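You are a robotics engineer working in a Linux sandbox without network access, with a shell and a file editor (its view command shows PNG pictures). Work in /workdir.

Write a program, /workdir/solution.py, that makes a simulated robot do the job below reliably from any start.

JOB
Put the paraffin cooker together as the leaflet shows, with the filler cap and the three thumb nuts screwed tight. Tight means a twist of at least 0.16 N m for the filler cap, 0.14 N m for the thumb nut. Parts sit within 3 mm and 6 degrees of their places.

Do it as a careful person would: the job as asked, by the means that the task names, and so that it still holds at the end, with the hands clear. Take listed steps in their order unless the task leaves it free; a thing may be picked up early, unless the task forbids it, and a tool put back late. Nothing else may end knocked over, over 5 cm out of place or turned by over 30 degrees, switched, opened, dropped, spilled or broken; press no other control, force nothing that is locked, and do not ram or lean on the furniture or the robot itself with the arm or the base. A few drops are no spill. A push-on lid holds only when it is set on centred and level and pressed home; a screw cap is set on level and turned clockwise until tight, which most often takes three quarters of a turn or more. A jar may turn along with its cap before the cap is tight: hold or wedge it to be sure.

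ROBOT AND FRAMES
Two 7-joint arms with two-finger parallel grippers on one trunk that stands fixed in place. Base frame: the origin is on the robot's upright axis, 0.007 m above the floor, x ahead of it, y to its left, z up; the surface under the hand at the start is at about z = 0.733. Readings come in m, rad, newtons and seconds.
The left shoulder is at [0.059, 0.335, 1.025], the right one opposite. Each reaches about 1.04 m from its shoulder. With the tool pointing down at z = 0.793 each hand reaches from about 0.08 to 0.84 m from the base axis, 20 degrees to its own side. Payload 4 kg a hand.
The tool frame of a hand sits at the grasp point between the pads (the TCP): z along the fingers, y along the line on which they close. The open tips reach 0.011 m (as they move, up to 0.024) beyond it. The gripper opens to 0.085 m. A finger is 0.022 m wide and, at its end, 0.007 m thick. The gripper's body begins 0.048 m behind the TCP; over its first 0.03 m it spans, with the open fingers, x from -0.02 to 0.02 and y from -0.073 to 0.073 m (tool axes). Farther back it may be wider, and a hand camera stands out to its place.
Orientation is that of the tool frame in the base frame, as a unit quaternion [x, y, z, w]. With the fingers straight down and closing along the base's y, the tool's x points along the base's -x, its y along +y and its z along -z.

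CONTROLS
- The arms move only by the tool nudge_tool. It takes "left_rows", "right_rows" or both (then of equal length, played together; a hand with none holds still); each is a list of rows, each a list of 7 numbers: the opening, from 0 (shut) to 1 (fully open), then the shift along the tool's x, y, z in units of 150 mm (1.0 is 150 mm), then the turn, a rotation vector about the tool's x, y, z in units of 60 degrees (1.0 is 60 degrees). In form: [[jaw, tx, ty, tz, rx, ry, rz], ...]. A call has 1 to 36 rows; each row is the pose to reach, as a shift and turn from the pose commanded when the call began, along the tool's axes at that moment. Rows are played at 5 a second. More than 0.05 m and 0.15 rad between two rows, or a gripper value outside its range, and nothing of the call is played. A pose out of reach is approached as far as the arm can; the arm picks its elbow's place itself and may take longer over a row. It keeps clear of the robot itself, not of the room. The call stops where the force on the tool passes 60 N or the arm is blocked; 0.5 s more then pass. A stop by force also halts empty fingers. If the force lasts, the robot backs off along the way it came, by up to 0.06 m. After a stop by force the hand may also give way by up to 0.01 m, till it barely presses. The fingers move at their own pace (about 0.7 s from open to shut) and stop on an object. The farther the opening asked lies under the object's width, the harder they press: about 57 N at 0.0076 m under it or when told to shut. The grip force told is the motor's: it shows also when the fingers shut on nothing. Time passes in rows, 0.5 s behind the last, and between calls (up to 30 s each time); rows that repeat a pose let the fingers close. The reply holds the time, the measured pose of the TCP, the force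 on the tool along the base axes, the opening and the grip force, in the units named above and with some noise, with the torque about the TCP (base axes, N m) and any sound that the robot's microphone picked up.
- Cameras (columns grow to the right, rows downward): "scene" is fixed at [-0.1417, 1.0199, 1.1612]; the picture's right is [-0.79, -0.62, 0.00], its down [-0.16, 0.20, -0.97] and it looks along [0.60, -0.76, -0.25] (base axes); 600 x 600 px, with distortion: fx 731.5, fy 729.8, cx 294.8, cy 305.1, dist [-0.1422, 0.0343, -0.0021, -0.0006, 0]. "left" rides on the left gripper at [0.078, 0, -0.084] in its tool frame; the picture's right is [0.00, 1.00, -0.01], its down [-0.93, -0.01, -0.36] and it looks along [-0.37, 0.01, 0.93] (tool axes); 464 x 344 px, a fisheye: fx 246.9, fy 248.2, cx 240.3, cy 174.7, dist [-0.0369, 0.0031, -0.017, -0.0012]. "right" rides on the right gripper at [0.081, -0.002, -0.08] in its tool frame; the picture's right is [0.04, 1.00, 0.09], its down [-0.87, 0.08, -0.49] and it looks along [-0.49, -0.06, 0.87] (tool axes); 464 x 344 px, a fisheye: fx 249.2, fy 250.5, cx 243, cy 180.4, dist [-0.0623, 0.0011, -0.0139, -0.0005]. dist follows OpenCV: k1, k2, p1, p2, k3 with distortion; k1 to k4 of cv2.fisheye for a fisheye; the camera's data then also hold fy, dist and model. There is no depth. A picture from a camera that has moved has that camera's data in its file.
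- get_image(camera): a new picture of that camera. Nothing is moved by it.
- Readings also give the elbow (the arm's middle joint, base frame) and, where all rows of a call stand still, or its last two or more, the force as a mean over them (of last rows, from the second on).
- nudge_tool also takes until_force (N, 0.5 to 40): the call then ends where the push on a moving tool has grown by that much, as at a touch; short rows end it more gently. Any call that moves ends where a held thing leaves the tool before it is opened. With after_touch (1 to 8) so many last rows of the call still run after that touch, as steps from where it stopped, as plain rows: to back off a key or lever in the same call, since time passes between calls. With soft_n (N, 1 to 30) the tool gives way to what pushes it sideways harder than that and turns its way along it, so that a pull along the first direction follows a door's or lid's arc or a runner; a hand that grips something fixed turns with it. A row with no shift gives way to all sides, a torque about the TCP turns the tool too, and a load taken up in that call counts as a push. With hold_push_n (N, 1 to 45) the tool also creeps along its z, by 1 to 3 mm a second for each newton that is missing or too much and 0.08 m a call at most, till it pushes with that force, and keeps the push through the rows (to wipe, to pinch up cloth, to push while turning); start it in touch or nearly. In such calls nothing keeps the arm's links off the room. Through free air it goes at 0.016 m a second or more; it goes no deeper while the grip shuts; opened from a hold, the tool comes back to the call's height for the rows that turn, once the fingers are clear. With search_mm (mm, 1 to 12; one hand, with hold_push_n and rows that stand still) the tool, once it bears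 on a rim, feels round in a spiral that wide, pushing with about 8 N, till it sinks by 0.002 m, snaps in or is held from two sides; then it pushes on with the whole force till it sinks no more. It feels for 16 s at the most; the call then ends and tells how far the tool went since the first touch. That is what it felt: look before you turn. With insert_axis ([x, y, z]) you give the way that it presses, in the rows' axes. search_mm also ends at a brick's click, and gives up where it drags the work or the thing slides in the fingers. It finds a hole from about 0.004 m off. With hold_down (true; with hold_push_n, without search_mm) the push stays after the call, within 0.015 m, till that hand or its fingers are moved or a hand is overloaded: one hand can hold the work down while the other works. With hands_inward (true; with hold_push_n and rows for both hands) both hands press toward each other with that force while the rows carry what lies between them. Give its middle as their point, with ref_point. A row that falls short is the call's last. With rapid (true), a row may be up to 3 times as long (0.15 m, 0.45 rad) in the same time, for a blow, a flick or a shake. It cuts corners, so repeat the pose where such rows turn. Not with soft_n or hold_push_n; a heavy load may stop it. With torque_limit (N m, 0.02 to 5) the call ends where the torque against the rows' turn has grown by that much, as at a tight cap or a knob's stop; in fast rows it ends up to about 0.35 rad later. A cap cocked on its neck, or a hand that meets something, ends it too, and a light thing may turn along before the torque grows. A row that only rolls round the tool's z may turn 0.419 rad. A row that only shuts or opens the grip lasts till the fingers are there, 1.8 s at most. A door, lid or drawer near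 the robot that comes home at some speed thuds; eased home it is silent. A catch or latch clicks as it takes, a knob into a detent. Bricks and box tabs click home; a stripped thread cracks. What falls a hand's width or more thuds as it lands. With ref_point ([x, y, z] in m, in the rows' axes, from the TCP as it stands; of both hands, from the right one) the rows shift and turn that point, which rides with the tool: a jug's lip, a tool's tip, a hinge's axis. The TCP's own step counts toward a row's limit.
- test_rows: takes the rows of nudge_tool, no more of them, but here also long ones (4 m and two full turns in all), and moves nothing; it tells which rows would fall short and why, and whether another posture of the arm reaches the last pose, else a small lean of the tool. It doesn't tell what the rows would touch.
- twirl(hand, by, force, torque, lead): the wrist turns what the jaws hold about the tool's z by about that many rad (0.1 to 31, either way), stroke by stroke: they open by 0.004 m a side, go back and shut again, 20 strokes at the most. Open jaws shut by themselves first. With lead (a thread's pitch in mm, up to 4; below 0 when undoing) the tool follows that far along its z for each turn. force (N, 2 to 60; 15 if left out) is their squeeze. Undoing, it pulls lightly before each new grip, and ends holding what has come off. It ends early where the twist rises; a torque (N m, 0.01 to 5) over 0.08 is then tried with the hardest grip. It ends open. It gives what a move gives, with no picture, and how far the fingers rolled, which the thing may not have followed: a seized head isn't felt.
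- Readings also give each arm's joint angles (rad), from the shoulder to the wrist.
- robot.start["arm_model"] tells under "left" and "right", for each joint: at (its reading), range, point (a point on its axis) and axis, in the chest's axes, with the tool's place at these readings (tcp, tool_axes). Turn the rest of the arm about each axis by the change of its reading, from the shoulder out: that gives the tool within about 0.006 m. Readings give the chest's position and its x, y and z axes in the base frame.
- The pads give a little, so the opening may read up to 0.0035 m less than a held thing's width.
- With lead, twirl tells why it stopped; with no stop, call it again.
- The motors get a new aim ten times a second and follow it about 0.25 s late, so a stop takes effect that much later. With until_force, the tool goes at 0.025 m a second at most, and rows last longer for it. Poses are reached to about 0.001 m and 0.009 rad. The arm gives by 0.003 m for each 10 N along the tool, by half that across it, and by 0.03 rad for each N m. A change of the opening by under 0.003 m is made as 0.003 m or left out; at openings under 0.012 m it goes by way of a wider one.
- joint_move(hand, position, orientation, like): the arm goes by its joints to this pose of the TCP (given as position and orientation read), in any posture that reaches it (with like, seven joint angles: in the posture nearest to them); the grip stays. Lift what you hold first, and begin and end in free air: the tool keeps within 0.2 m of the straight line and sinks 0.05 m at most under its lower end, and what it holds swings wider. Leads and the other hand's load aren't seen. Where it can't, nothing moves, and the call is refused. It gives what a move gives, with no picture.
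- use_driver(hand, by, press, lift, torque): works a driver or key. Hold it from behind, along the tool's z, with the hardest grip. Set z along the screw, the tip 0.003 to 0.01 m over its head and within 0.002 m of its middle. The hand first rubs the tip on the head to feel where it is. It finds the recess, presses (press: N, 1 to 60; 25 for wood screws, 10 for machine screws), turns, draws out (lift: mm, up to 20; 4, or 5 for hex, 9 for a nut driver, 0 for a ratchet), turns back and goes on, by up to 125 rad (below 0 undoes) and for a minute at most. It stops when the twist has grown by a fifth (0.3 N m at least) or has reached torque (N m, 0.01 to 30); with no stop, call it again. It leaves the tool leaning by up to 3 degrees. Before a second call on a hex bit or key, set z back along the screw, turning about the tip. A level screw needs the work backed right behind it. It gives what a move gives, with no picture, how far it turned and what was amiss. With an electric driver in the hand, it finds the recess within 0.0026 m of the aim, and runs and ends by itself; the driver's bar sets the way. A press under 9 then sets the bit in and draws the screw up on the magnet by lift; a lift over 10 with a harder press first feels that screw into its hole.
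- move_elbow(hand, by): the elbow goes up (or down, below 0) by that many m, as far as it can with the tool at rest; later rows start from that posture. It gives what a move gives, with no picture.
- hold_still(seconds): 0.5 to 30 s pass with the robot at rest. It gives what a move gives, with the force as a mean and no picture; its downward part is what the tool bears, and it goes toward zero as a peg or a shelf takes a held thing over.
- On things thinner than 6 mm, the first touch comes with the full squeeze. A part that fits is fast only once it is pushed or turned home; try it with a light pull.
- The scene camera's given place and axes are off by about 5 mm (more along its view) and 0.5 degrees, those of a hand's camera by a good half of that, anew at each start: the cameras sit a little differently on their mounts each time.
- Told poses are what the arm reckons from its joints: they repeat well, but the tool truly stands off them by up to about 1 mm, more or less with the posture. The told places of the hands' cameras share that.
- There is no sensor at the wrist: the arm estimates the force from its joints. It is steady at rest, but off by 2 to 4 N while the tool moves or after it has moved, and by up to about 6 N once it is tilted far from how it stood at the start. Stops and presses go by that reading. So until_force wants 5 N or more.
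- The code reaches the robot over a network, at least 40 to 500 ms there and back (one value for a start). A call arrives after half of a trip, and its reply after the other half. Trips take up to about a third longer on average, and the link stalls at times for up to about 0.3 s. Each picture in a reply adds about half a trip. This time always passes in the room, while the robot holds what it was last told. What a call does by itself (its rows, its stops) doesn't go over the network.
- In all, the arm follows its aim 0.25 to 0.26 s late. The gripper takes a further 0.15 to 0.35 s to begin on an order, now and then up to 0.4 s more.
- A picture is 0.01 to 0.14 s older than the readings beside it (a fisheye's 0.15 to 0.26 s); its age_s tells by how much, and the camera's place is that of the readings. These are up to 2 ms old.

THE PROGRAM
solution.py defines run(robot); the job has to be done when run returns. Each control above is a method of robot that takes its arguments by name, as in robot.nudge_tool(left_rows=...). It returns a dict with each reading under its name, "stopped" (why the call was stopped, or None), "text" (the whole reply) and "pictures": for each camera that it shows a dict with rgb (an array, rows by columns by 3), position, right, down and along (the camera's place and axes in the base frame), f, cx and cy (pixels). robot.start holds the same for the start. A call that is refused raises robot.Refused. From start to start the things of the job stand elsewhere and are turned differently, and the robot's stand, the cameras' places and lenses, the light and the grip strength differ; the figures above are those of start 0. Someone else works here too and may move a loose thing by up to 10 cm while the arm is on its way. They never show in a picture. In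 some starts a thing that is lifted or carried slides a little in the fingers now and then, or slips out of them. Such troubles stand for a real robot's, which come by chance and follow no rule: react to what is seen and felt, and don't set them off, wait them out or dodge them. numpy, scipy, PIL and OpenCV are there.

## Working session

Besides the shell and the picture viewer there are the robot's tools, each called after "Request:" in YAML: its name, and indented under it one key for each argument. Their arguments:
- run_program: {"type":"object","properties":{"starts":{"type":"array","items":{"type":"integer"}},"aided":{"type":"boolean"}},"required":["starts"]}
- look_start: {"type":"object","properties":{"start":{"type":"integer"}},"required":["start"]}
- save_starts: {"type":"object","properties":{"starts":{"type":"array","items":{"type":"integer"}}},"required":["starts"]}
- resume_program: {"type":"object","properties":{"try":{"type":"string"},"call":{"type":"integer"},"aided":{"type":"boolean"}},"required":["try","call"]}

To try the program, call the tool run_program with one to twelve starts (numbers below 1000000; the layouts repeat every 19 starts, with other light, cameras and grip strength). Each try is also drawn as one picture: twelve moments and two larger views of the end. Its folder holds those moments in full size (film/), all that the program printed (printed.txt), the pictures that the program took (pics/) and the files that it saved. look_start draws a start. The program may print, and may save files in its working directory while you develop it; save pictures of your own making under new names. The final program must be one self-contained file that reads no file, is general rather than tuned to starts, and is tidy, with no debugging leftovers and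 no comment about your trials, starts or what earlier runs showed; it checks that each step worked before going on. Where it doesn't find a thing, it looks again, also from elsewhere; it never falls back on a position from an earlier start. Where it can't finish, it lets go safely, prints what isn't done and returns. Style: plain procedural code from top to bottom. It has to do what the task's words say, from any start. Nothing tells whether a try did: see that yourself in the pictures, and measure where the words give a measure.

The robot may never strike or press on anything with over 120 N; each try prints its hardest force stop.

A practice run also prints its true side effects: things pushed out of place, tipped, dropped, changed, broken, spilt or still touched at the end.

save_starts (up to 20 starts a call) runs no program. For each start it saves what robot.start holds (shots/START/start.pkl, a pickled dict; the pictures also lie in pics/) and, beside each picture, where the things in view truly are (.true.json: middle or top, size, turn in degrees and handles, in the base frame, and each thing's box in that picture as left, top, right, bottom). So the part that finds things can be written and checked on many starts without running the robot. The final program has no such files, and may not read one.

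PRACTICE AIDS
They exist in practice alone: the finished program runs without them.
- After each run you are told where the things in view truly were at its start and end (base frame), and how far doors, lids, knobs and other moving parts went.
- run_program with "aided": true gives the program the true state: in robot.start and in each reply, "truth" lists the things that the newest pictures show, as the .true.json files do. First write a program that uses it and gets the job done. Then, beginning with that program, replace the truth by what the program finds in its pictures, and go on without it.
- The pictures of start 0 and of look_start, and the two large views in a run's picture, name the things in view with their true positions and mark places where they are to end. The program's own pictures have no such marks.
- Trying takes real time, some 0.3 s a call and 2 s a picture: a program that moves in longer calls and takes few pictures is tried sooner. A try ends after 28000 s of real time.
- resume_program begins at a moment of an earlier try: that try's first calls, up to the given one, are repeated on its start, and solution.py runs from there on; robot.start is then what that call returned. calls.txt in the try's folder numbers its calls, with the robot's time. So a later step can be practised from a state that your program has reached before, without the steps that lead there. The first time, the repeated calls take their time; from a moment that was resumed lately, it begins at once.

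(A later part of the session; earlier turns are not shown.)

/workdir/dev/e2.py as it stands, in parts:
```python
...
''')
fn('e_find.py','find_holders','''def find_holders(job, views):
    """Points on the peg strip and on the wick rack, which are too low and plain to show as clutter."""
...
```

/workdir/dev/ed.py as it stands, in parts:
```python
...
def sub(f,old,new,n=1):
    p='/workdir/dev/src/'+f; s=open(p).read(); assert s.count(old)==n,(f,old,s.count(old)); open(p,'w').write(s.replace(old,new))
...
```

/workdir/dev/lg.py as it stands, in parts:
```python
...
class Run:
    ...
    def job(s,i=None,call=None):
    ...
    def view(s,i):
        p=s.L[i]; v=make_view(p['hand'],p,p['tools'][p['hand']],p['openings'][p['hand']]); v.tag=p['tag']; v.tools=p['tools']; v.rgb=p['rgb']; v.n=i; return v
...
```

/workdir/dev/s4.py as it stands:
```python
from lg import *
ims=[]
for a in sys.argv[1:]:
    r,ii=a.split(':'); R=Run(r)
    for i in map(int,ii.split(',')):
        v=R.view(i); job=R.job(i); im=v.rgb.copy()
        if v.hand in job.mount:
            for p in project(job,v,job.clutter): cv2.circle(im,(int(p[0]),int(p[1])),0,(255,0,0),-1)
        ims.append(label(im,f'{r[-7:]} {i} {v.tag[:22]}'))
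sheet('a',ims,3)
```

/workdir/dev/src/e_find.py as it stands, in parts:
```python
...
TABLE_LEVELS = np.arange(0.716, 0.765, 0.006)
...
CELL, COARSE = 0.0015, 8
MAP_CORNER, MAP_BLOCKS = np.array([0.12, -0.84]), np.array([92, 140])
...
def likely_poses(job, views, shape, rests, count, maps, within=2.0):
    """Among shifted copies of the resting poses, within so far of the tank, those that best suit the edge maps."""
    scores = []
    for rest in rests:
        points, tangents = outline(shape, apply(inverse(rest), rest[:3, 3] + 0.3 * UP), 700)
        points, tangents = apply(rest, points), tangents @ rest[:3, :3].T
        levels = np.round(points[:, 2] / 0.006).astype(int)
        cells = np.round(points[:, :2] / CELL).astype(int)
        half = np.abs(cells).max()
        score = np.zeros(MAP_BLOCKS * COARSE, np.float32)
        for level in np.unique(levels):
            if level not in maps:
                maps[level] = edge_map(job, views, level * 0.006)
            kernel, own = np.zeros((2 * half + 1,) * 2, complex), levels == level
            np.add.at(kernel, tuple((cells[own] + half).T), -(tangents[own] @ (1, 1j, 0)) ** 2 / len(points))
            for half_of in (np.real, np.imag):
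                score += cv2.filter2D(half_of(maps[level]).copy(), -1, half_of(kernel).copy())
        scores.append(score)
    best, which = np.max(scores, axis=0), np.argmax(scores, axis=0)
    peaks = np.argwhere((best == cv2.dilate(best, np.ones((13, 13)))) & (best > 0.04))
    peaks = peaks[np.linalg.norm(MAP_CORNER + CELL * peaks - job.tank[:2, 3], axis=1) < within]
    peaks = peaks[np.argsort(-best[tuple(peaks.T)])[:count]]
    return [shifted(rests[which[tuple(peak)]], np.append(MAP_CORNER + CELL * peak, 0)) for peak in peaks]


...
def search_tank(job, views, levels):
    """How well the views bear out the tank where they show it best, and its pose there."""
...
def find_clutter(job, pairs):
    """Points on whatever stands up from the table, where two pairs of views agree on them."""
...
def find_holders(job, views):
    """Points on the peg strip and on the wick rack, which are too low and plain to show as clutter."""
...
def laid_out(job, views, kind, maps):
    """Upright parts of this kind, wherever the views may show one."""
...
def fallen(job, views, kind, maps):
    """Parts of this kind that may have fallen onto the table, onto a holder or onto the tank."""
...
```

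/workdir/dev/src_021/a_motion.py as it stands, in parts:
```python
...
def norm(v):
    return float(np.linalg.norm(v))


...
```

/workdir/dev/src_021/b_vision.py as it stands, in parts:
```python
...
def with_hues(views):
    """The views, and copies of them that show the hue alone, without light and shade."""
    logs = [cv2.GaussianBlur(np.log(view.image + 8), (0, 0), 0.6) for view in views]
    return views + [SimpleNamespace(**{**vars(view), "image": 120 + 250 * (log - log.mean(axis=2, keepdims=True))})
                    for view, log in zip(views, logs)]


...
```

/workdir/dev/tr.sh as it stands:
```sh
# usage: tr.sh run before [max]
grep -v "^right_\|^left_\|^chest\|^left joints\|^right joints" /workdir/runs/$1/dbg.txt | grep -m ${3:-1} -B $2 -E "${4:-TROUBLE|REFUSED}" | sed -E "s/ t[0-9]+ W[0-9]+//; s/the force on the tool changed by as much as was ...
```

Request:
run_program:
  starts: [114,115,117,118,119,120,123,124,125,126,127,132]
  aided: true

```text
start 114: the program did not end by itself; ended at 171 s after 91 calls; force stops 0; side effects: none; picture: runs/021_start114/film.png
truly, at the start (base frame, m): paraffin cooker tank middle [0.646, 0.047, 0.821], turned 12.0 degrees; wick middle [0.694, -0.097, 0.754], turned -72.0 degrees; wick middle [0.601, -0.297, 0.754], turned 63.0 degrees; wick middle [0.714, -0.207, 0.754], turned -34.0 degrees; wick middle [0.477, -0.101, 0.754], turned -162.0 degrees; wick middle [0.617, -0.225, 0.754], turned 154.0 degrees; wick middle [0.761, -0.14, 0.754], turned -22.0 degrees; narrow burner sleeve middle [0.551, -0.182, 0.776], turned -87.0 degrees; wide burner sleeve middle [0.878, -0.135, 0.776], turned 129.0 degrees; cooker chimney middle [0.878, -0.343, 0.777], turned 173.0 degrees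; flame spreader middle [0.719, -0.364, 0.746], turned -148.0 degrees; pot stand middle [0.652, 0.299, 0.748], turned -157.0 degrees; spacer middle [0.47, 0.394, 0.791], turned -1.0 degrees; spacer middle [0.503, 0.339, 0.791], turned 38.0 degrees; spacer middle [0.487, 0.312, 0.791], turned 73.0 degrees; filler cap middle [0.461, 0.033, 0.741], turned -165.0 degrees
truly, at the end (base frame, m): paraffin cooker tank middle [0.646, 0.047, 0.821], turned 12.0 degrees; wick middle [0.694, -0.097, 0.754], turned -72.0 degrees; wick middle [0.601, -0.297, 0.754], turned 63.0 degrees; wick middle [0.714, -0.207, 0.754], turned -34.0 degrees; wick middle [0.477, -0.101, 0.754], turned -162.0 degrees; wick middle [0.617, -0.225, 0.754], turned 154.0 degrees; wick middle [0.761, -0.14, 0.754], turned -22.0 degrees; narrow burner sleeve middle [0.551, -0.182, 0.776], turned -87.0 degrees; wide burner sleeve middle [0.878, -0.135, 0.776], turned 129.0 degrees; cooker chimney middle [0.878, -0.343, 0.777], turned 173.0 degrees; flame spreader middle [0.719, -0.364, 0.746], turned -148.0 degrees; pot stand middle [0.652, 0.299, 0.748], turned -157.0 degrees; spacer middle [0.47, 0.394, 0.791], turned -1.0 degrees; spacer middle [0.503, 0.339, 0.791], turned 38.0 degrees; spacer middle [0.487, 0.312, 0.791], turned 73.0 degrees; filler cap middle [0.461, 0.033, 0.741], turned -165.0 degrees

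start 115: the program ran to its end; ended at 2255 s after 928 calls; force stops 0; side effects: none; picture: runs/021_start115/film.png
truly, at the start (base frame, m): paraffin cooker tank middle [0.543, -0.066, 0.836], turned 163.0 degrees; wick middle [0.306, -0.111, 0.77], turned 169.0 degrees; wick middle [0.38, -0.145, 0.77], turned 2.0 degrees; wick middle [0.544, -0.349, 0.77], turned 155.0 degrees; wick middle [0.298, -0.198, 0.77], turned -21.0 degrees; wick middle [0.459, -0.517, 0.77], turned 67.0 degrees; wick middle [0.505, -0.567, 0.77], turned -135.0 degrees; narrow burner sleeve middle [0.459, -0.298, 0.791], turned -68.0 degrees; wide burner sleeve middle [0.629, -0.561, 0.791], turned -24.0 degrees; cooker chimney middle [0.706, -0.343, 0.792], turned 88.0 degrees; flame spreader middle [0.461, -0.392, 0.762], turned 23.0 degrees; pot stand middle [0.698, 0.188, 0.764], turned 153.0 degrees; spacer middle [0.363, 0.235, 0.806], turned 63.0 degrees; spacer middle [0.362, 0.194, 0.806], turned 125.0 degrees; spacer middle [0.374, 0.149, 0.806], turned -169.0 degrees; filler cap middle [0.643, -0.452, 0.757], turned 58.0 degrees
truly, at the end (base frame, m): paraffin cooker tank middle [0.55, -0.063, 0.836], turned 158.0 degrees; narrow burner sleeve middle [0.55, -0.063, 0.852], turned -70.0 degrees; wide burner sleeve middle [0.55, -0.064, 0.852], turned 25.0 degrees; cooker chimney middle [0.55, -0.062, 0.853], turned 135.0 degrees; flame spreader middle [0.55, -0.063, 0.898], turned 61.0 degrees; pot stand middle [0.55, -0.066, 0.914], turned 158.0 degrees; spacer middle [0.637, -0.05, 0.855], turned 20.0 degrees; spacer middle [0.518, -0.146, 0.855], turned 87.0 degrees; spacer middle [0.495, 0.006, 0.855], turned -160.0 degrees; filler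 cap middle [0.582, 0.017, 0.818], turned -35.0 degrees; thumb nut middle [0.637, -0.05, 0.915], turned -48.0 degrees; thumb nut middle [0.518, -0.145, 0.915], turned -159.0 degrees; thumb nut middle [0.495, 0.006, 0.915], turned -179.0 degrees; wick rack middle [0.339, -0.367, 0.762], turned -72.0 degrees

start 117: the program ran to its end; ended at 2590 s after 920 calls; force stops 0; side effects: none; picture: runs/021_start117/film.png
truly, at the start (base frame, m): paraffin cooker tank middle [0.681, -0.063, 0.828], turned -110.0 degrees; wick middle [0.429, -0.576, 0.765], turned 4.0 degrees; wick middle [0.522, -0.352, 0.765], turned 16.0 degrees; wick middle [0.523, -0.079, 0.765], turned 57.0 degrees; wick middle [0.476, -0.16, 0.765], turned 65.0 degrees; wick middle [0.557, -0.245, 0.765], turned -58.0 degrees; wick middle [0.416, -0.342, 0.765], turned 138.0 degrees; narrow burner sleeve middle [0.623, -0.267, 0.785], turned -167.0 degrees; wide burner sleeve middle [0.829, -0.336, 0.785], turned 123.0 degrees; cooker chimney middle [0.616, -0.522, 0.787], turned 108.0 degrees; flame spreader middle [0.51, -0.544, 0.758], turned -122.0 degrees; pot stand middle [0.8, 0.247, 0.759], turned -17.0 degrees; spacer middle [0.556, 0.287, 0.8], turned -123.0 degrees; spacer middle [0.536, 0.267, 0.8], turned 152.0 degrees; spacer middle [0.547, 0.236, 0.8], turned -23.0 degrees; filler cap middle [0.582, -0.349, 0.753], turned 157.0 degrees
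truly, at the end (base frame, m): paraffin cooker tank middle [0.679, -0.061, 0.828], turned -143.0 degrees; wick middle [0.713, -0.076, 0.826], turned -29.0 degrees; wick middle [0.674, -0.025, 0.826], turned 43.0 degrees; wick middle [0.646, -0.047, 0.826], turned -20.0 degrees; wick middle [0.709, -0.039, 0.826], turned -124.0 degrees; narrow burner sleeve middle [0.68, -0.062, 0.843], turned -100.0 degrees; wide burner sleeve middle [0.678, -0.061, 0.843], turned 152.0 degrees; cooker chimney middle [0.679, -0.061, 0.845], turned 114.0 degrees; flame spreader middle [0.68, -0.061, 0.888], turned -74.0 degrees; pot stand middle [0.681, -0.059, 0.903], turned -23.0 degrees; spacer middle [0.712, 0.017, 0.847], turned -139.0 degrees; spacer middle [0.731, -0.129, 0.847], turned 89.0 degrees; spacer middle [0.595, -0.072, 0.847], turned 34.0 degrees; filler cap middle [0.629, 0.004, 0.811], turned -26.0 degrees; thumb nut middle [0.712, 0.017, 0.904], turned 10.0 degrees; thumb nut middle [0.731, -0.129, 0.904], turned -51.0 degrees

start 118: the program did not end by itself; ended at 149 s after 90 calls; force stops 0; side effects: none; picture: runs/021_start118/film.png
truly, at the start (base frame, m): paraffin cooker tank middle [0.708, 0.06, 0.817], turned -89.0 degrees; wick middle [0.704, -0.244, 0.752], turned 96.0 degrees; wick middle [0.65, -0.21, 0.752], turned 118.0 degrees; wick middle [0.488, 0.129, 0.752], turned -73.0 degrees; wick middle [0.687, -0.067, 0.752], turned 72.0 degrees; wick middle [0.631, -0.119, 0.752], turned -18.0 degrees; wick middle [0.634, -0.274, 0.752], turned 98.0 degrees; narrow burner sleeve middle [0.537, 0.029, 0.773], turned 96.0 degrees; wide burner sleeve middle [0.818, -0.163, 0.773], turned 127.0 degrees; cooker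 chimney middle [0.826, -0.392, 0.774], turned -137.0 degrees; flame spreader middle [0.703, -0.356, 0.744], turned -143.0 degrees; pot stand middle [0.648, 0.466, 0.746], turned -156.0 degrees; spacer middle [0.5, 0.408, 0.788], turned -129.0 degrees; spacer middle [0.5, 0.371, 0.788], turned -33.0 degrees; spacer middle [0.509, 0.316, 0.788], turned -118.0 degrees; filler cap middle [0.684, -0.162, 0.739], turned -59.0 degrees
truly, at the end (base frame, m): paraffin cooker tank middle [0.708, 0.06, 0.817], turned -89.0 degrees; wick middle [0.704, -0.244, 0.752], turned 96.0 degrees; wick middle [0.65, -0.21, 0.752], turned 118.0 degrees; wick middle [0.488, 0.129, 0.752], turned -73.0 degrees; wick middle [0.687, -0.067, 0.752], turned 72.0 degrees; wick middle [0.631, -0.119, 0.752], turned -18.0 degrees; wick middle [0.634, -0.274, 0.752], turned 98.0 degrees; narrow burner sleeve middle [0.537, 0.029, 0.773], turned 96.0 degrees; wide burner sleeve middle [0.818, -0.163, 0.773], turned 127.0 degrees; cooker chimney middle [0.826, -0.392, 0.774], turned -137.0 degrees; flame spreader middle [0.703, -0.356, 0.744], turned -143.0 degrees; pot stand middle [0.648, 0.466, 0.746], turned -156.0 degrees; spacer middle [0.5, 0.408, 0.788], turned -129.0 degrees; spacer middle [0.5, 0.371, 0.788], turned -33.0 degrees; spacer middle [0.509, 0.316, 0.788], turned -118.0 degrees; filler cap middle [0.684, -0.162, 0.739], turned -59.0 degrees

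start 119: the program ran to its end; ended at 2351 s after 1018 calls; force stops 0; side effects: none; picture: runs/021_start119/film.png
truly, at the start (base frame, m): paraffin cooker tank middle [0.669, 0.074, 0.827], turned -94.0 degrees; wick middle [0.818, 0.036, 0.764], turned -28.0 degrees; wick middle [0.623, -0.34, 0.764], turned -70.0 degrees; wick middle [0.579, -0.317, 0.764], turned 59.0 degrees; wick middle [0.695, -0.12, 0.764], turned 76.0 degrees; wick middle [0.469, 0.016, 0.764], turned 170.0 degrees; wick middle [0.471, -0.243, 0.764], turned 11.0 degrees; narrow burner sleeve middle [0.625, -0.066, 0.784], turned -2.0 degrees; wide burner sleeve middle [0.805, -0.099, 0.784], turned 166.0 degrees; cooker chimney middle [0.898, -0.317, 0.786], turned -167.0 degrees; flame spreader middle [0.643, -0.235, 0.756], turned 35.0 degrees; pot stand middle [0.683, 0.306, 0.758], turned 180.0 degrees; spacer middle [0.475, 0.48, 0.799], turned 142.0 degrees; spacer middle [0.486, 0.435, 0.799], turned 17.0 degrees; spacer middle [0.483, 0.376, 0.799], turned 174.0 degrees; filler cap middle [0.617, -0.144, 0.752], turned 61.0 degrees
truly, at the end (base frame, m): paraffin cooker tank middle [0.675, 0.083, 0.827], turned -36.0 degrees; wick middle [0.645, 0.104, 0.825], turned 119.0 degrees; wick middle [0.671, 0.046, 0.825], turned -157.0 degrees; wick middle [0.704, 0.061, 0.825], turned -15.0 degrees; narrow burner sleeve middle [0.675, 0.083, 0.842], turned 42.0 degrees; wide burner sleeve middle [0.675, 0.083, 0.842], turned 169.0 degrees; cooker chimney middle [0.674, 0.083, 0.844], turned -129.0 degrees; flame spreader middle [0.675, 0.083, 0.887], turned 18.0 degrees; pot stand middle [0.671, 0.083, 0.903], turned 84.0 degrees; spacer middle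 [0.59, 0.092, 0.846], turned 115.0 degrees; spacer middle [0.725, 0.15, 0.846], turned -28.0 degrees; spacer middle [0.709, 0.006, 0.846], turned 47.0 degrees; filler cap middle [0.626, 0.016, 0.81], turned -79.0 degrees; thumb nut middle [0.709, 0.005, 0.903], turned 15.0 degrees; thumb nut middle [0.725, 0.151, 0.903], turned 118.0 degrees; thumb nut middle [0.591, 0.092, 0.903], turned 4.0 degrees
Trouble: the fingers did not close on the nut.

start 120: the program did not end by itself; ended at 158 s after 89 calls; force stops 0; side effects: none; picture: runs/021_start120/film.png
truly, at the start (base frame, m): paraffin cooker tank middle [0.663, -0.069, 0.829], turned 83.0 degrees; wick middle [0.518, -0.481, 0.762], turned 177.0 degrees; wick middle [0.42, -0.097, 0.762], turned -98.0 degrees; wick middle [0.505, -0.377, 0.762], turned -3.0 degrees; wick middle [0.747, -0.222, 0.762], turned -79.0 degrees; wick middle [0.529, -0.171, 0.762], turned -23.0 degrees; wick middle [0.362, -0.291, 0.762], turned 46.0 degrees; narrow burner sleeve middle [0.521, 0.057, 0.784], turned -53.0 degrees; wide burner sleeve middle [0.597, -0.502, 0.784], turned -31.0 degrees; cooker chimney middle [0.684, -0.314, 0.785], turned -19.0 degrees; flame spreader middle [0.545, -0.286, 0.754], turned -19.0 degrees; pot stand middle [0.708, 0.171, 0.756], turned 91.0 degrees; spacer middle [0.582, 0.392, 0.799], turned -132.0 degrees; spacer middle [0.547, 0.347, 0.799], turned -125.0 degrees; spacer middle [0.542, 0.288, 0.799], turned -136.0 degrees; filler cap middle [0.355, -0.337, 0.749], turned -111.0 degrees
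truly, at the end (base frame, m): paraffin cooker tank middle [0.663, -0.069, 0.829], turned 83.0 degrees; wick middle [0.518, -0.481, 0.762], turned 177.0 degrees; wick middle [0.42, -0.097, 0.762], turned -98.0 degrees; wick middle [0.505, -0.377, 0.762], turned -3.0 degrees; wick middle [0.747, -0.222, 0.762], turned -79.0 degrees; wick middle [0.529, -0.171, 0.762], turned -23.0 degrees; wick middle [0.362, -0.291, 0.762], turned 46.0 degrees; narrow burner sleeve middle [0.521, 0.057, 0.784], turned -53.0 degrees; wide burner sleeve middle [0.597, -0.502, 0.784], turned -31.0 degrees; cooker chimney middle [0.684, -0.314, 0.785], turned -19.0 degrees; flame spreader middle [0.545, -0.286, 0.754], turned -19.0 degrees; pot stand middle [0.708, 0.171, 0.756], turned 91.0 degrees; spacer middle [0.582, 0.392, 0.799], turned -132.0 degrees; spacer middle [0.547, 0.347, 0.799], turned -125.0 degrees; spacer middle [0.542, 0.288, 0.799], turned -136.0 degrees; filler cap middle [0.355, -0.337, 0.749], turned -111.0 degrees

start 123: the program ran to its end; ended at 2491 s after 1057 calls; force stops 0; side effects: none; picture: runs/021_start123/film.png
truly, at the start (base frame, m): paraffin cooker tank middle [0.472, -0.017, 0.821], turned -8.0 degrees; wick middle [0.295, -0.15, 0.754], turned -103.0 degrees; wick middle [0.3, -0.005, 0.754], turned -91.0 degrees; wick middle [0.462, -0.397, 0.754], turned -161.0 degrees; wick middle [0.555, -0.529, 0.754], turned 83.0 degrees; wick middle [0.477, -0.222, 0.754], turned -41.0 degrees; wick middle [0.297, -0.232, 0.754], turned 146.0 degrees; narrow burner sleeve middle [0.4, -0.551, 0.775], turned -169.0 degrees; wide burner sleeve middle [0.62, -0.446, 0.775], turned -13.0 degrees; cooker chimney middle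 [0.64, -0.232, 0.777], turned 86.0 degrees; flame spreader middle [0.502, -0.318, 0.746], turned -89.0 degrees; pot stand middle [0.551, 0.304, 0.747], turned 171.0 degrees; spacer middle [0.332, 0.324, 0.791], turned 10.0 degrees; spacer middle [0.316, 0.282, 0.791], turned -51.0 degrees; spacer middle [0.348, 0.23, 0.791], turned -173.0 degrees; filler cap middle [0.416, -0.218, 0.741], turned -14.0 degrees
truly, at the end (base frame, m): paraffin cooker tank middle [0.47, -0.017, 0.821], turned -10.0 degrees; wick middle [0.508, -0.024, 0.819], turned -113.0 degrees; wick middle [0.431, -0.01, 0.819], turned -81.0 degrees; narrow burner sleeve middle [0.469, -0.017, 0.837], turned -118.0 degrees; wide burner sleeve middle [0.469, -0.018, 0.837], turned 17.0 degrees; cooker chimney middle [0.47, -0.017, 0.839], turned 118.0 degrees; flame spreader middle [0.47, -0.017, 0.884], turned -49.0 degrees; pot stand middle [0.467, -0.019, 0.901], turned 110.0 degrees; spacer middle [0.485, 0.071, 0.841], turned -100.0 degrees; spacer middle [0.385, -0.049, 0.841], turned -97.0 degrees; spacer middle [0.539, -0.074, 0.841], turned 80.0 degrees; filler cap middle [0.455, -0.103, 0.803], turned -113.0 degrees; thumb nut middle [0.385, -0.048, 0.902], turned -154.0 degrees; thumb nut middle [0.484, 0.072, 0.902], turned -153.0 degrees; thumb nut middle [0.539, -0.074, 0.902], turned 53.0 degrees; wick rack middle [0.361, -0.315, 0.758], turned -87.0 degrees
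Trouble: the fingers met something beside the nut.
Trouble: the fingers met something beside the nut.

start 124: the program did not end by itself; ended at 166 s after 90 calls; force stops 0; side effects: none; picture: runs/021_start124/film.png
truly, at the start (base frame, m): paraffin cooker tank middle [0.431, 0.076, 0.817], turned -4.0 degrees; wick middle [0.476, -0.06, 0.754], turned -22.0 degrees; wick middle [0.667, -0.046, 0.754], turned 165.0 degrees; wick middle [0.699, -0.231, 0.754], turned -32.0 degrees; wick middle [0.486, -0.162, 0.754], turned 127.0 degrees; wick middle [0.612, 0.071, 0.754], turned -33.0 degrees; wick middle [0.497, -0.291, 0.754], turned 16.0 degrees; narrow burner sleeve middle [0.719, -0.089, 0.774], turned 173.0 degrees; wide burner sleeve middle [0.908, -0.11, 0.774], turned -173.0 degrees; cooker chimney middle [0.736, 0.066, 0.775], turned -92.0 degrees; flame spreader middle [0.576, -0.293, 0.746], turned 70.0 degrees; pot stand middle [0.59, 0.33, 0.748], turned 84.0 degrees; spacer middle [0.425, 0.441, 0.789], turned 46.0 degrees; spacer middle [0.392, 0.436, 0.789], turned -52.0 degrees; spacer middle [0.398, 0.378, 0.789], turned 87.0 degrees; filler cap middle [0.622, -0.063, 0.742], turned -53.0 degrees
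truly, at the end (base frame, m): paraffin cooker tank middle [0.431, 0.076, 0.817], turned -4.0 degrees; wick middle [0.476, -0.06, 0.754], turned -22.0 degrees; wick middle [0.667, -0.046, 0.754], turned 165.0 degrees; wick middle [0.699, -0.231, 0.754], turned -32.0 degrees; wick middle [0.486, -0.162, 0.754], turned 127.0 degrees; wick middle [0.612, 0.071, 0.754], turned -33.0 degrees; wick middle [0.497, -0.291, 0.754], turned 16.0 degrees; narrow burner sleeve middle [0.719, -0.089, 0.774], turned 173.0 degrees; wide burner sleeve middle [0.908, -0.11, 0.774], turned -173.0 degrees; cooker chimney middle [0.736, 0.066, 0.775], turned -92.0 degrees; flame spreader middle [0.576, -0.293, 0.746], turned 70.0 degrees; pot stand middle [0.59, 0.33, 0.748], turned 84.0 degrees; spacer middle [0.425, 0.441, 0.789], turned 46.0 degrees; spacer middle [0.392, 0.436, 0.789], turned -52.0 degrees; spacer middle [0.398, 0.378, 0.789], turned 87.0 degrees; filler cap middle [0.622, -0.063, 0.742], turned -53.0 degrees

start 125: the program ran to its end; ended at 2930 s after 1241 calls; force stops 0; side effects: none; picture: runs/021_start125/film.png
truly, at the start (base frame, m): paraffin cooker tank middle [0.575, 0.194, 0.825], turned 24.0 degrees; wick middle [0.445, 0.013, 0.758], turned -140.0 degrees; wick middle [0.513, 0.01, 0.758], turned -101.0 degrees; wick middle [0.493, 0.044, 0.758], turned -158.0 degrees; wick middle [0.4, -0.245, 0.744], turned -172.0 degrees; wick middle [0.459, -0.059, 0.758], turned 134.0 degrees; wick middle [0.61, -0.259, 0.758], turned 94.0 degrees; narrow burner sleeve middle [0.64, -0.033, 0.779], turned 46.0 degrees; wide burner sleeve middle [0.765, 0.056, 0.779], turned 76.0 degrees; cooker chimney middle [0.7, -0.132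, 0.781], turned -72.0 degrees; flame spreader middle [0.385, 0.189, 0.75], turned -177.0 degrees; pot stand middle [0.553, 0.497, 0.752], turned -103.0 degrees; spacer middle [0.302, 0.527, 0.795], turned 30.0 degrees; spacer middle [0.317, 0.478, 0.795], turned 157.0 degrees; spacer middle [0.327, 0.445, 0.795], turned 136.0 degrees; filler cap middle [0.716, -0.266, 0.745], turned 170.0 degrees
truly, at the end (base frame, m): paraffin cooker tank middle [0.567, 0.201, 0.825], turned 16.0 degrees; narrow burner sleeve middle [0.567, 0.201, 0.841], turned 43.0 degrees; wide burner sleeve middle [0.566, 0.201, 0.841], turned 132.0 degrees; cooker chimney middle [0.567, 0.2, 0.842], turned -18.0 degrees; flame spreader middle [0.567, 0.2, 0.888], turned -171.0 degrees; pot stand middle [0.57, 0.199, 0.904], turned -104.0 degrees; spacer middle [0.654, 0.18, 0.844], turned -85.0 degrees; spacer middle [0.542, 0.287, 0.844], turned 22.0 degrees; spacer middle [0.505, 0.136, 0.844], turned 109.0 degrees; filler cap middle [0.591, 0.117, 0.807], turned 41.0 degrees; thumb nut middle [0.505, 0.136, 0.905], turned -92.0 degrees; thumb nut middle [0.653, 0.179, 0.905], turned -128.0 degrees; thumb nut middle [0.542, 0.286, 0.905], turned 141.0 degrees; peg board middle [0.337, 0.439, 0.754], turned -71.0 degrees
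Trouble: the right arm did not get where it should.
Trouble: the right arm did not get where it should.
Trouble: the wide sleeve is no longer where it was.

start 126: the program did not end by itself; ended at 172 s after 91 calls; force stops 0; side effects: none; picture: runs/021_start126/film.png
truly, at the start (base frame, m): paraffin cooker tank middle [0.557, 0.156, 0.831], turned -72.0 degrees; wick middle [0.438, 0.097, 0.766], turned -121.0 degrees; wick middle [0.63, -0.185, 0.766], turned -106.0 degrees; wick middle [0.749, 0.095, 0.766], turned 152.0 degrees; wick middle [0.66, -0.222, 0.766], turned -170.0 degrees; wick middle [0.435, 0.04, 0.766], turned 115.0 degrees; wick middle [0.573, -0.177, 0.766], turned 66.0 degrees; narrow burner sleeve middle [0.556, 0.0, 0.786], turned -40.0 degrees; wide burner sleeve middle [0.927, -0.19, 0.786], turned 71.0 degrees; cooker chimney middle [0.73, -0.03, 0.788], turned -85.0 degrees; flame spreader middle [0.795, -0.121, 0.758], turned -177.0 degrees; pot stand middle [0.57, 0.465, 0.759], turned -149.0 degrees; spacer middle [0.348, 0.51, 0.801], turned -97.0 degrees; spacer middle [0.376, 0.462, 0.801], turned 14.0 degrees; spacer middle [0.398, 0.407, 0.801], turned 118.0 degrees; filler cap middle [0.45, -0.202, 0.753], turned 28.0 degrees
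truly, at the end (base frame, m): paraffin cooker tank middle [0.557, 0.156, 0.831], turned -72.0 degrees; wick middle [0.438, 0.097, 0.766], turned -121.0 degrees; wick middle [0.63, -0.185, 0.766], turned -106.0 degrees; wick middle [0.749, 0.095, 0.766], turned 152.0 degrees; wick middle [0.66, -0.222, 0.766], turned -170.0 degrees; wick middle [0.435, 0.04, 0.766], turned 115.0 degrees; wick middle [0.573, -0.177, 0.766], turned 66.0 degrees; narrow burner sleeve middle [0.556, 0.0, 0.786], turned -40.0 degrees; wide burner sleeve middle [0.927, -0.19, 0.786], turned 71.0 degrees; cooker chimney middle [0.73, -0.03, 0.788], turned -85.0 degrees; flame spreader middle [0.795, -0.121, 0.758], turned -177.0 degrees; pot stand middle [0.57, 0.465, 0.759], turned -149.0 degrees; spacer middle [0.348, 0.51, 0.801], turned -97.0 degrees; spacer middle [0.376, 0.462, 0.801], turned 14.0 degrees; spacer middle [0.398, 0.407, 0.801], turned 118.0 degrees; filler cap middle [0.45, -0.202, 0.753], turned 28.0 degrees

start 127: the program ran to its end; ended at 2939 s after 1076 calls; force stops 0; side effects: none; picture: runs/021_start127/film.png
truly, at the start (base frame, m): paraffin cooker tank middle [0.668, 0.031, 0.822], turned 78.0 degrees; wick middle [0.612, -0.089, 0.758], turned 80.0 degrees; wick middle [0.46, -0.209, 0.758], turned 131.0 degrees; wick middle [0.564, -0.286, 0.758], turned 151.0 degrees; wick middle [0.518, 0.059, 0.758], turned -115.0 degrees; wick middle [0.455, -0.277, 0.758], turned 108.0 degrees; wick middle [0.456, -0.392, 0.758], turned 12.0 degrees; narrow burner sleeve middle [0.523, -0.384, 0.779], turned 53.0 degrees; wide burner sleeve middle [0.646, -0.358, 0.779], turned -32.0 degrees; cooker chimney middle [0.845, -0.187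, 0.78], turned 27.0 degrees; flame spreader middle [0.714, -0.185, 0.75], turned 71.0 degrees; pot stand middle [0.823, 0.338, 0.752], turned -114.0 degrees; spacer middle [0.568, 0.418, 0.793], turned -60.0 degrees; spacer middle [0.558, 0.383, 0.793], turned -63.0 degrees; spacer middle [0.581, 0.329, 0.793], turned -99.0 degrees; filler cap middle [0.642, -0.187, 0.745], turned -57.0 degrees
truly, at the end (base frame, m): paraffin cooker tank middle [0.669, 0.031, 0.822], turned 80.0 degrees; narrow burner sleeve middle [0.668, 0.032, 0.838], turned 23.0 degrees; wide burner sleeve middle [0.669, 0.031, 0.838], turned 48.0 degrees; cooker chimney middle [0.669, 0.031, 0.84], turned 67.0 degrees; flame spreader middle [0.669, 0.032, 0.884], turned 111.0 degrees; pot stand middle [0.669, 0.028, 0.9], turned -160.0 degrees; spacer middle [0.583, 0.047, 0.842], turned -129.0 degrees; spacer middle [0.698, -0.05, 0.842], turned -63.0 degrees; spacer middle [0.725, 0.097, 0.842], turned -11.0 degrees; filler cap middle [0.752, 0.016, 0.805], turned 54.0 degrees; thumb nut middle [0.698, -0.05, 0.901], turned 75.0 degrees; thumb nut middle [0.584, 0.047, 0.901], turned 45.0 degrees; thumb nut middle [0.725, 0.097, 0.901], turned 120.0 degrees
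Trouble: the wide sleeve is no longer where it was.

start 132: the program ran to its end; ended at 2388 s after 909 calls; force stops 0; side effects: none; picture: runs/021_start132/film.png
truly, at the start (base frame, m): paraffin cooker tank middle [0.465, 0.171, 0.826], turned 109.0 degrees; wick middle [0.299, 0.367, 0.763], turned 110.0 degrees; wick middle [0.541, -0.289, 0.763], turned -54.0 degrees; wick middle [0.639, -0.081, 0.763], turned 7.0 degrees; wick middle [0.545, -0.165, 0.763], turned 26.0 degrees; wick middle [0.74, -0.15, 0.763], turned 8.0 degrees; wick middle [0.601, -0.194, 0.763], turned 66.0 degrees; narrow burner sleeve middle [0.484, 0.02, 0.783], turned -88.0 degrees; wide burner sleeve middle [0.767, -0.061, 0.783], turned -158.0 degrees; cooker chimney middle [0.73, 0.119, 0.784], turned -76.0 degrees; flame spreader middle [0.563, -0.001, 0.755], turned 43.0 degrees; pot stand middle [0.495, 0.551, 0.757], turned 15.0 degrees; spacer middle [0.317, 0.529, 0.797], turned -125.0 degrees; spacer middle [0.315, 0.493, 0.797], turned 129.0 degrees; spacer middle [0.332, 0.466, 0.797], turned -101.0 degrees; filler cap middle [0.654, -0.155, 0.751], turned 169.0 degrees
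truly, at the end (base frame, m): paraffin cooker tank middle [0.462, 0.17, 0.826], turned 105.0 degrees; wick middle [0.471, 0.135, 0.824], turned 74.0 degrees; wick middle [0.427, 0.179, 0.824], turned -9.0 degrees; wick middle [0.487, 0.196, 0.824], turned 43.0 degrees; wick middle [0.452, 0.205, 0.824], turned 62.0 degrees; wick middle [0.436, 0.144, 0.824], turned 74.0 degrees; wick middle [0.545, 0.086, 0.749], turned -5.0 degrees; narrow burner sleeve middle [0.484, 0.02, 0.783], turned -88.0 degrees; wide burner sleeve middle [0.767, -0.061, 0.783], turned -158.0 degrees; cooker chimney middle [0.73, 0.119, 0.784], turned -76.0 degrees; flame spreader middle [0.384, 0.72, 0.755], turned 123.0 degrees; pot stand middle [0.495, 0.551, 0.757], turned 15.0 degrees; spacer middle [0.317, 0.529, 0.797], turned -125.0 degrees; spacer middle [0.315, 0.493, 0.797], turned 129.0 degrees; spacer middle [0.332, 0.466, 0.797], turned -101.0 degrees; filler cap middle [0.541, 0.191, 0.809], turned 8.0 degrees
Trouble: the wick slipped out of the fingers.
Trouble: no hand gets at the wick as it lay.
Trouble: no hand gets at the wick as it lay.
Trouble: no hand gets at the wick as it lay.
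Trouble: no hand gets at the wick as it lay.
Trouble: no hand gets at the wick as it lay.
Trouble: no hand gets at the wick as it lay.
Stopped: trying again did not help. Not done: wick, narrow sleeve, wide sleeve, chimney, spreader, spacer, spacer, spacer, stand, nut, nut, nut
```

```bash
cd /workdir/runs; ls 021_start114; cat 021_start114/printed.txt | tail -5; tail -3 021_start114/dbg.txt | cut -c1-200; tail -2 021_start114/calls.txt; for r in 118 120 124 126; do tail -2 021_start$r/printed.txt; tail -1 021_start$r/dbg.txt | cut -c1-150; done; free -g; dmesg 2>/dev/null | tail -5
```

```text
calls.txt
dbg.txt
film
film.png
pics
printed.txt
solution.py
   #86 travel/look_from l t162 W212 p [0.5993, 0.0729, 0.9709] F [0.7, 2.2, 0.9] Tz -0.12 w 0.0851 e [0.1 0.1 0.5]  
   #88 travel/look_from l t166 W218 p [0.5994, 0.073, 0.9666] F [-1.7, 0.7, -1.4] Tz -0.16 w 0.0504 e [0.2 0.2 0.7]  
   #90 travel/look_from l t171 W223 p [0.5998, 0.0724, 0.9653] F [-1.6, 0.8, 2.5] Tz -0.06 w 0.0205 e [ 0.6 -0.4 -0.2]  
90 171.1 s nudge_tool
91 171.2 s get_image
   #89 travel/look_from l t149 W384 p [0.6607, 0.0797, 0.9541] F [0.3, -0.2, 0.0] Tz 0.16 w 0.0203 e [ 0.9 -0.4  0. ]  
   #88 travel/look_from l t157 W391 p [0.6088, -0.0333, 0.9704] F [-0.7, -0.2, 1.3] Tz 0.26 w 0.0205 e [ 0.1 -0.2 -0.2]  
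   #89 travel/look_from l t166 W394 p [0.4032, 0.0996, 0.9488] F [0.7, -0.3, 2.1] Tz 0.01 w 0.0205 e [ 0.3 -0.   0.8]  
   #90 travel/look_from l t172 W217 p [0.5268, 0.1662, 0.9732] F [-0.1, 0.1, 0.1] Tz -0.06 w 0.0205 e [ 0.2  0.6 -0.3]  
               total        used        free      shared  buff/cache   available
Mem:               3           0           3           0           0           3
Swap:              0           0           0
```

```bash
cd /workdir/dev; cat > q16.py <<'E'
from lg import *
import resource,time,gc,tracemalloc
R=Run('021_start115'); job=R.job(44); views=[R.view(i) for i in range(42)]
tracemalloc.start()
def peak(n,t): print(n,'%.0f MB'%(tracemalloc.get_traced_memory()[1]/1e6),'%.0fs'%(time.time()-t)); tracemalloc.reset_peak()
t=time.time(); search_tank(job,views[:36],TABLE_LEVELS); peak('tank',t)
t=time.time(); find_holders(job,views); peak('holders',t)
t=time.time(); find_clutter(job,list(zip(views[:5],views[1:6]))); peak('clutter',t)
job.loose=[]; maps={}
t=time.time(); [laid_out(job,views,k,maps) for k in ('stand','chimney','spacer')]; peak('laid',t)
t=time.time(); fallen(job,with_hues(views),'wick',{}); peak('fallen',t)
E
OMP_NUM_THREADS=1 python q16.py; python - <<'E'
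from ed import *
sub('e_find.py','''    scores = []
    for rest in rests:
''','''    best, which = np.zeros(MAP_BLOCKS * COARSE, np.float32), np.zeros(MAP_BLOCKS * COARSE, np.int16)
    for number, rest in enumerate(rests):
''')
sub('e_find.py','''        score = np.zeros(MAP_BLOCKS * COARSE, np.float32)
''','''        score = np.zeros_like(best)
''')
sub('e_find.py','''        scores.append(score)
    best, which = np.max(scores, axis=0), np.argmax(scores, axis=0)
''','''        which[score > best], best = number, np.maximum(best, score)
''')
E
sh mk.sh t_full.py;  OMP_NUM_THREADS=1 python q16.py; free -m | head -2
```

```text
tank 296 MB 17s
holders 927 MB 21s
clutter 40 MB 0s
laid 185 MB 9s
fallen 598 MB 46s
tank 220 MB 16s
holders 61 MB 14s
clutter 40 MB 0s
laid 92 MB 8s
fallen 264 MB 43s
               total        used        free      shared  buff/cache   available
Mem:            3984         346        3460          13         420        3638
```

```bash
cd /workdir/dev; sh tr.sh 021_start119 9 1 "did not close" | cut -c1-170; sh tr.sh 021_start123 5 2 "met something beside" | cut -c1-170; sh tr.sh 021_start125 30 1 "did not get" | grep -E "^ #|REFUSED|TROUB|==" | sed -E "s/hand out of reach,approached as far as the arm can//; s/F \[[^]]*\] Tz [-0-9.]+//" | cut -c1-210; grep -E "^(==|TROUBLE|REFUSED|DROPPED|      [a-z])|EXAMINED|MISSING|free" ../runs/021_start132/dbg.txt | tail -42 | sed -E "s/ t[0-9]+ W[0-9]+//; s/  +/ /g; s/, /,/g" | cut -c1-150
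```

```text
 #677 set_jaw/close_on l p [0.6902,-0.0052,0.93] F [-1.5,-3.3,5.0] Tz 0.07 w 0.0224 e [-0.2 -1.9 0.9] 
 #678 screw/persist l p [0.6925,-0.0018,0.9297] F [3.4,1.0,1.1] Tz -0.33 w 0.0224 e [-0.3 -5. -0.1] SHORT {'stopped': 'row 2 (left hand): the torque grew by the amount as
 #679 set_jaw/screw l p [0.6918,-0.0025,0.9303] F [0.2,-0.6,2.1] Tz 0.05 w 0.032 e [-0.7 -0.7 0.6] 
 #680 screw/persist l p [0.6862,-0.0077,0.9293] F [1.1,-0.9,3.0] Tz 0.15 w 0.032 e [-2.6 -3.3 -0.5] 
 #681 set_jaw/close_on l p [0.686,-0.0067,0.9292] F [-2.2,3.1,3.3] Tz 0.23 w 0.0224 e [-0.2 1. -0.1] 
 #682 screw/persist l p [0.6889,-0.0039,0.929] F [3.9,2.5,0.0] Tz -0.17 w 0.0221 e [-3.9 -7.1 -0.8] SHORT {'stopped': 'row 2 (left hand): the torque grew by the amount as
 #683 set_jaw/screw l p [0.6886,-0.0043,0.929] F [0.3,-1.9,-0.1] Tz 0.37 w 0.0323 e [-0.3 -0.4 0. ] 
 #684 screw/persist l p [0.6863,-0.0073,0.9297] F [-0.9,-2.8,2.5] Tz 0.49 w 0.0323 e [-2.5 -2.9 -0.1] 
 #685 set_jaw/close_on l p [0.6863,-0.0095,0.9342] F [0.3,-1.1,1.4] Tz 0.29 w 0.0 e [ 0. -2.2 4.5] SHORT {'stopped': 'row 2 (left hand): the held thing left the tool
TROUBLE in screw the fingers did not close on the nut
 #593 travel/look_from r p [0.2752,0.0442,0.8323] F [2.5,-2.0,0.4] Tz -0.08 w 0.0377 e [-0.2 -1. 0.5] 
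 #595 travel/look_from r p [0.3165,0.1149,0.8168] F [0.6,0.0,-1.7] Tz -0.07 w 0.0377 e [ 1.1 0.4 -0.4] 
 see_loose nut [196,197] [0 -0.3 0.9 0 0 0] 0.69 [0.64,0.7] [75,88]
 #597 pick/fit_part r p [0.315,0.1141,0.7729] F [0.2,0.6,-1.3] Tz -0.15 w 0.0377 e [-0.4 -0.1 -0.2] 
 #598 pick/fit_part r p [0.3155,0.1155,0.7675] F [2.1,2.6,0.7] Tz -0.1 w 0.0377 e [0.1 1.3 6.4] SHORT {'stopped': 'row 4 (right hand): FORCE
TROUBLE in pick the fingers met something beside the nut
TROUBLE in fit_part the fingers met something beside the nut
== let_go 174 59
 #175 rise/swing r p [0.4607,0.2725,0.9484]  w 0.02 e [ 1.2 -0.1 -129.1] SHORT {'right ': 'row 2 (row 2: the arm would meet the other arm; short by 0.031 m and 0.0 rad)'}
 #175 swing/park r p [0.4607,0.2725,0.9484]  w 0.02 [1.648,1.07,0.506,1.29,1.157,0.927,-2.182] NOSWING {'right ': 'row 2 (row 2: the arm would meet the other arm; short by 0.031 m and 0
 #176 travel/park r p [0.4605,0.2727,0.9491]  w 0.02 e [ 160.5 892.7 -130.9] SHORT {'right ': 'row 1 (row 1: the arm would meet the other arm; short by 0.003 m and 0.0 rad)'}
 #177 rise/swing r p [0.4605,0.2727,0.9491]  w 0.02 e [ 0. 0. -128.4] SHORT {'right ': 'row 1 (row 1: the arm would meet the other arm; short by 0.032 m and 0.0 rad)'}
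 #177 swing/travel r p [0.4605,0.2727,0.9491]  w 0.02 [1.648,1.07,0.506,1.29,1.157,0.929,-2.182] NOSWING {'right ': 'row 1 (row 1: the arm would meet the other arm; short by 0.032 m and
 #178 loosen/travel r p [0.4606,0.2727,0.9491]  w 0.02 e [0.1 0. 0. ] 
 #180 travel/park r p [0.4602,0.2724,0.9488]  w 0.02 e [ 160.2 892.4 -131.2] SHORT {'right ': 'row 1 (row 1: the arm would meet the other arm; short by 0.004 m and 0.0 rad)'}
 #181 rise/swing r p [0.4602,0.2724,0.9488]  w 0.02 e [ 0. 0. -128.7] SHORT {'right ': 'row 1 (row 1: the arm would meet the other arm; short by 0.032 m and 0.0 rad)'}
 #181 swing/travel r p [0.4602,0.2724,0.9488]  w 0.02 [1.497,1.031,0.202,1.283,1.386,1.101,-2.246] NOSWING {'right ': 'row 1 (row 1: the arm would meet the other arm; short by 0.032 m a
 #182 loosen/travel r p [0.4602,0.2724,0.9488]  w 0.02 e [0. 0. 0.] 
 #184 travel/park r p [0.4602,0.2724,0.9488]  w 0.02 e [ 160.2 892.4 -131.2] SHORT {'right ': 'row 1 (row 1: the arm would meet the other arm; short by 0.004 m and 0.0 rad)'}
 #185 rise/swing r p [0.4602,0.2724,0.9488]  w 0.02 e [ 0. 0. -128.7] SHORT {'right ': 'row 1 (row 1: the arm would meet the other arm; short by 0.032 m and 0.0 rad)'}
 #185 swing/travel r p [0.4602,0.2724,0.9488]  w 0.02 [1.497,1.031,0.202,1.283,1.386,1.101,-2.246] NOSWING {'right ': 'row 1 (row 1: the arm would meet the other arm; short by 0.032 m a
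 #186 loosen/travel r p [0.4602,0.2724,0.9488]  w 0.02 e [0. 0. 0.] 
 #188 travel/park r p [0.4602,0.2724,0.9488]  w 0.02 e [ 160.2 892.4 -131.2] SHORT {'right ': 'row 1 (row 1: the arm would meet the other arm; short by 0.004 m and 0.0 rad)'}
 #189 rise/swing r p [0.4602,0.2724,0.9488]  w 0.02 e [ 0. 0. -128.7] SHORT {'right ': 'row 1 (row 1: the arm would meet the other arm; short by 0.032 m and 0.0 rad)'}
 #189 swing/travel r p [0.4602,0.2724,0.9488]  w 0.02 [1.497,1.031,0.202,1.283,1.386,1.101,-2.246] NOSWING {'right ': 'row 1 (row 1: the arm would meet the other arm; short by 0.032 m a
 #190 loosen/travel r p [0.4602,0.2724,0.9488]  w 0.02 e [0. 0. 0.] 
 #192 rise/swing l p [0.6111,0.1138,1.0782]  w 0.0387 e [ 0.1 -0.1 0.7] 
 #193 swing/park l p [0.2995,0.6199,1.0796]  w 0.0387 [-0.86,0.152,0.028,1.583,-0.002,1.401,0.037] 
TROUBLE in let_go the right arm did not get where it should
TROUBLE in free no hand gets at the wick as it lay
TROUBLE in fit_part no hand gets at the wick as it lay
== let_go 437 155
== take_stock 439 155
 EXAMINED wick 196 [0.545 0.083 0.75 ] [0.11 0.99 0.01] [-0.6 0.7 -0.3 0.6 -0.1 0.8] 0.96 -> 0.36
== fit_part 528 198 wick
== free 528 198 wick
 #531 travel/free r p [0.5595,0.0331,0.8321] F [0.7,-1.6,-1.6] Tz 0.01 w 0.0203 e [ 2.2 -1.1 1.2] 
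 #532 free/get_at r p [0.5577,0.034,0.7727] F [0.8,-0.9,-1.6] Tz 0.2 w 0.0 e [ 0.4 -0.2 0.1] 
 #533 free/get_at r p [0.5642,0.0929,0.7731] F [1.0,-3.1,-0.3] Tz 0.06 w 0.0 e [ 0.6 -0.9 0.5] 
TROUBLE in free no hand gets at the wick as it lay
TROUBLE in fit_part no hand gets at the wick as it lay
== let_go 533 198
== take_stock 535 198
 EXAMINED wick 239 [0.545 0.086 0.749] [0.08 1. 0.01] [2.8 0.3 -0.3 0.2 0 5.3] 0.91 -> 0.34
== fit_part 624 241 wick
== free 624 241 wick
TROUBLE in free no hand gets at the wick as it lay
TROUBLE in fit_part no hand gets at the wick as it lay
== let_go 624 241
== take_stock 626 241
 EXAMINED wick 282 [0.545 0.086 0.749] [0.09 1. 0. ] [2.4 0.3 -0.7 -0.1 0 5.0] 0.88 -> 0.33
== fit_part 715 284 wick
== free 715 284 wick
TROUBLE in free no hand gets at the wick as it lay
TROUBLE in fit_part no hand gets at the wick as it lay
== let_go 715 284
== take_stock 717 284
 EXAMINED wick 325 [ 0.858 -0.719 0.751] [0.98 0.21 0.03] [-1.3 0.7 0.6 0.3 -1.6 1.8] 0.78 -> 0.10
 EXAMINED wick 329 [0.545 0.085 0.75 ] [0.07 1. 0.01] [1.1 0.6 1.6 0.6 -0.1 5.8] 0.78 -> 0.33
== fit_part 816 331 wick
== free 816 331 wick
TROUBLE in free no hand gets at the wick as it lay
TROUBLE in fit_part no hand gets at the wick as it lay
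== let_go 816 331
== take_stock 818 331
 EXAMINED wick 372 [0.545 0.086 0.75 ] [0.07 1. 0.01] [2.6 0.5 -0.6 0.2 0 5.6] 0.83 -> 0.31
== fit_part 907 374 wick
== free 907 374 wick
TROUBLE in free no hand gets at the wick as it lay
TROUBLE in fit_part no hand gets at the wick as it lay
== let_go 907 374
```

```bash
cd /workdir/dev; grep -E "^(== (free|set_aside|pick|fit_part)|TROUBLE in fit|DROPPED)|EXAMINED|free/" ../runs/021_start132/dbg.txt | sed -n 12,26p | sed -E "s/ t[0-9]+ W[0-9]+//; s/  +/ /g; s/, /,/g" | cut -c1-150; grep -E "^ +#[0-9]+ screw/persist" ../runs/021_start*/dbg.txt | grep -v stopped | python3 -c "
import sys,re,numpy as np,collections
d=collections.defaultdict(list)
for l in sys.stdin:
    m=re.search(r'w ([0-9.]+) e \[(.*?)\]',l); e=np.array(m.group(2).split(),float)
    if float(m.group(1))>0.031: d[l.split('/')[2]].append(np.linalg.norm(e))
for k,v in d.items(): v=np.array(v); print(k,len(v),(v>1.5).sum(),(v>2).sum(),(v>4).sum())
"; OMP_NUM_THREADS=1 python s4.py 021_start123:195,197 021_start132:193,194,196,238
```

```text
== pick 333 123 right wick lean 0.00
== fit_part 361 132 wick
== pick 361 132 right wick lean 0.30
== fit_part 387 141 wick
== pick 387 141 right wick lean 0.30
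== fit_part 413 150 wick
== free 413 150 wick
== set_aside 413 150 left spreader lean 0.00 lean 3.14
== pick 413 150 left spreader lean 0.00
== free 434 155 wick
 #436 free/get_at r p [0.5572,0.0339,0.7732] F [0.7,0.3,0.0] Tz 0.04 w 0.0 e [-0.2 0. 0.2] 
 #437 free/get_at r p [0.5643,0.0932,0.7734] F [1.9,-0.8,0.0] Tz 0.12 w 0.0 e [ 0.4 -0.3 0.4] 
TROUBLE in fit_part no hand gets at the wick as it lay
 EXAMINED wick 196 [0.545 0.083 0.75 ] [0.11 0.99 0.01] [-0.6 0.7 -0.3 0.6 -0.1 0.8] 0.96 -> 0.36
== fit_part 528 198 wick
021_start115 46 2 2 0
021_start117 56 15 7 0
021_start119 56 8 4 1
021_start123 39 9 7 0
021_start125 50 5 3 1
021_start127 74 16 12 4
021_start132 8 0 0 0
```

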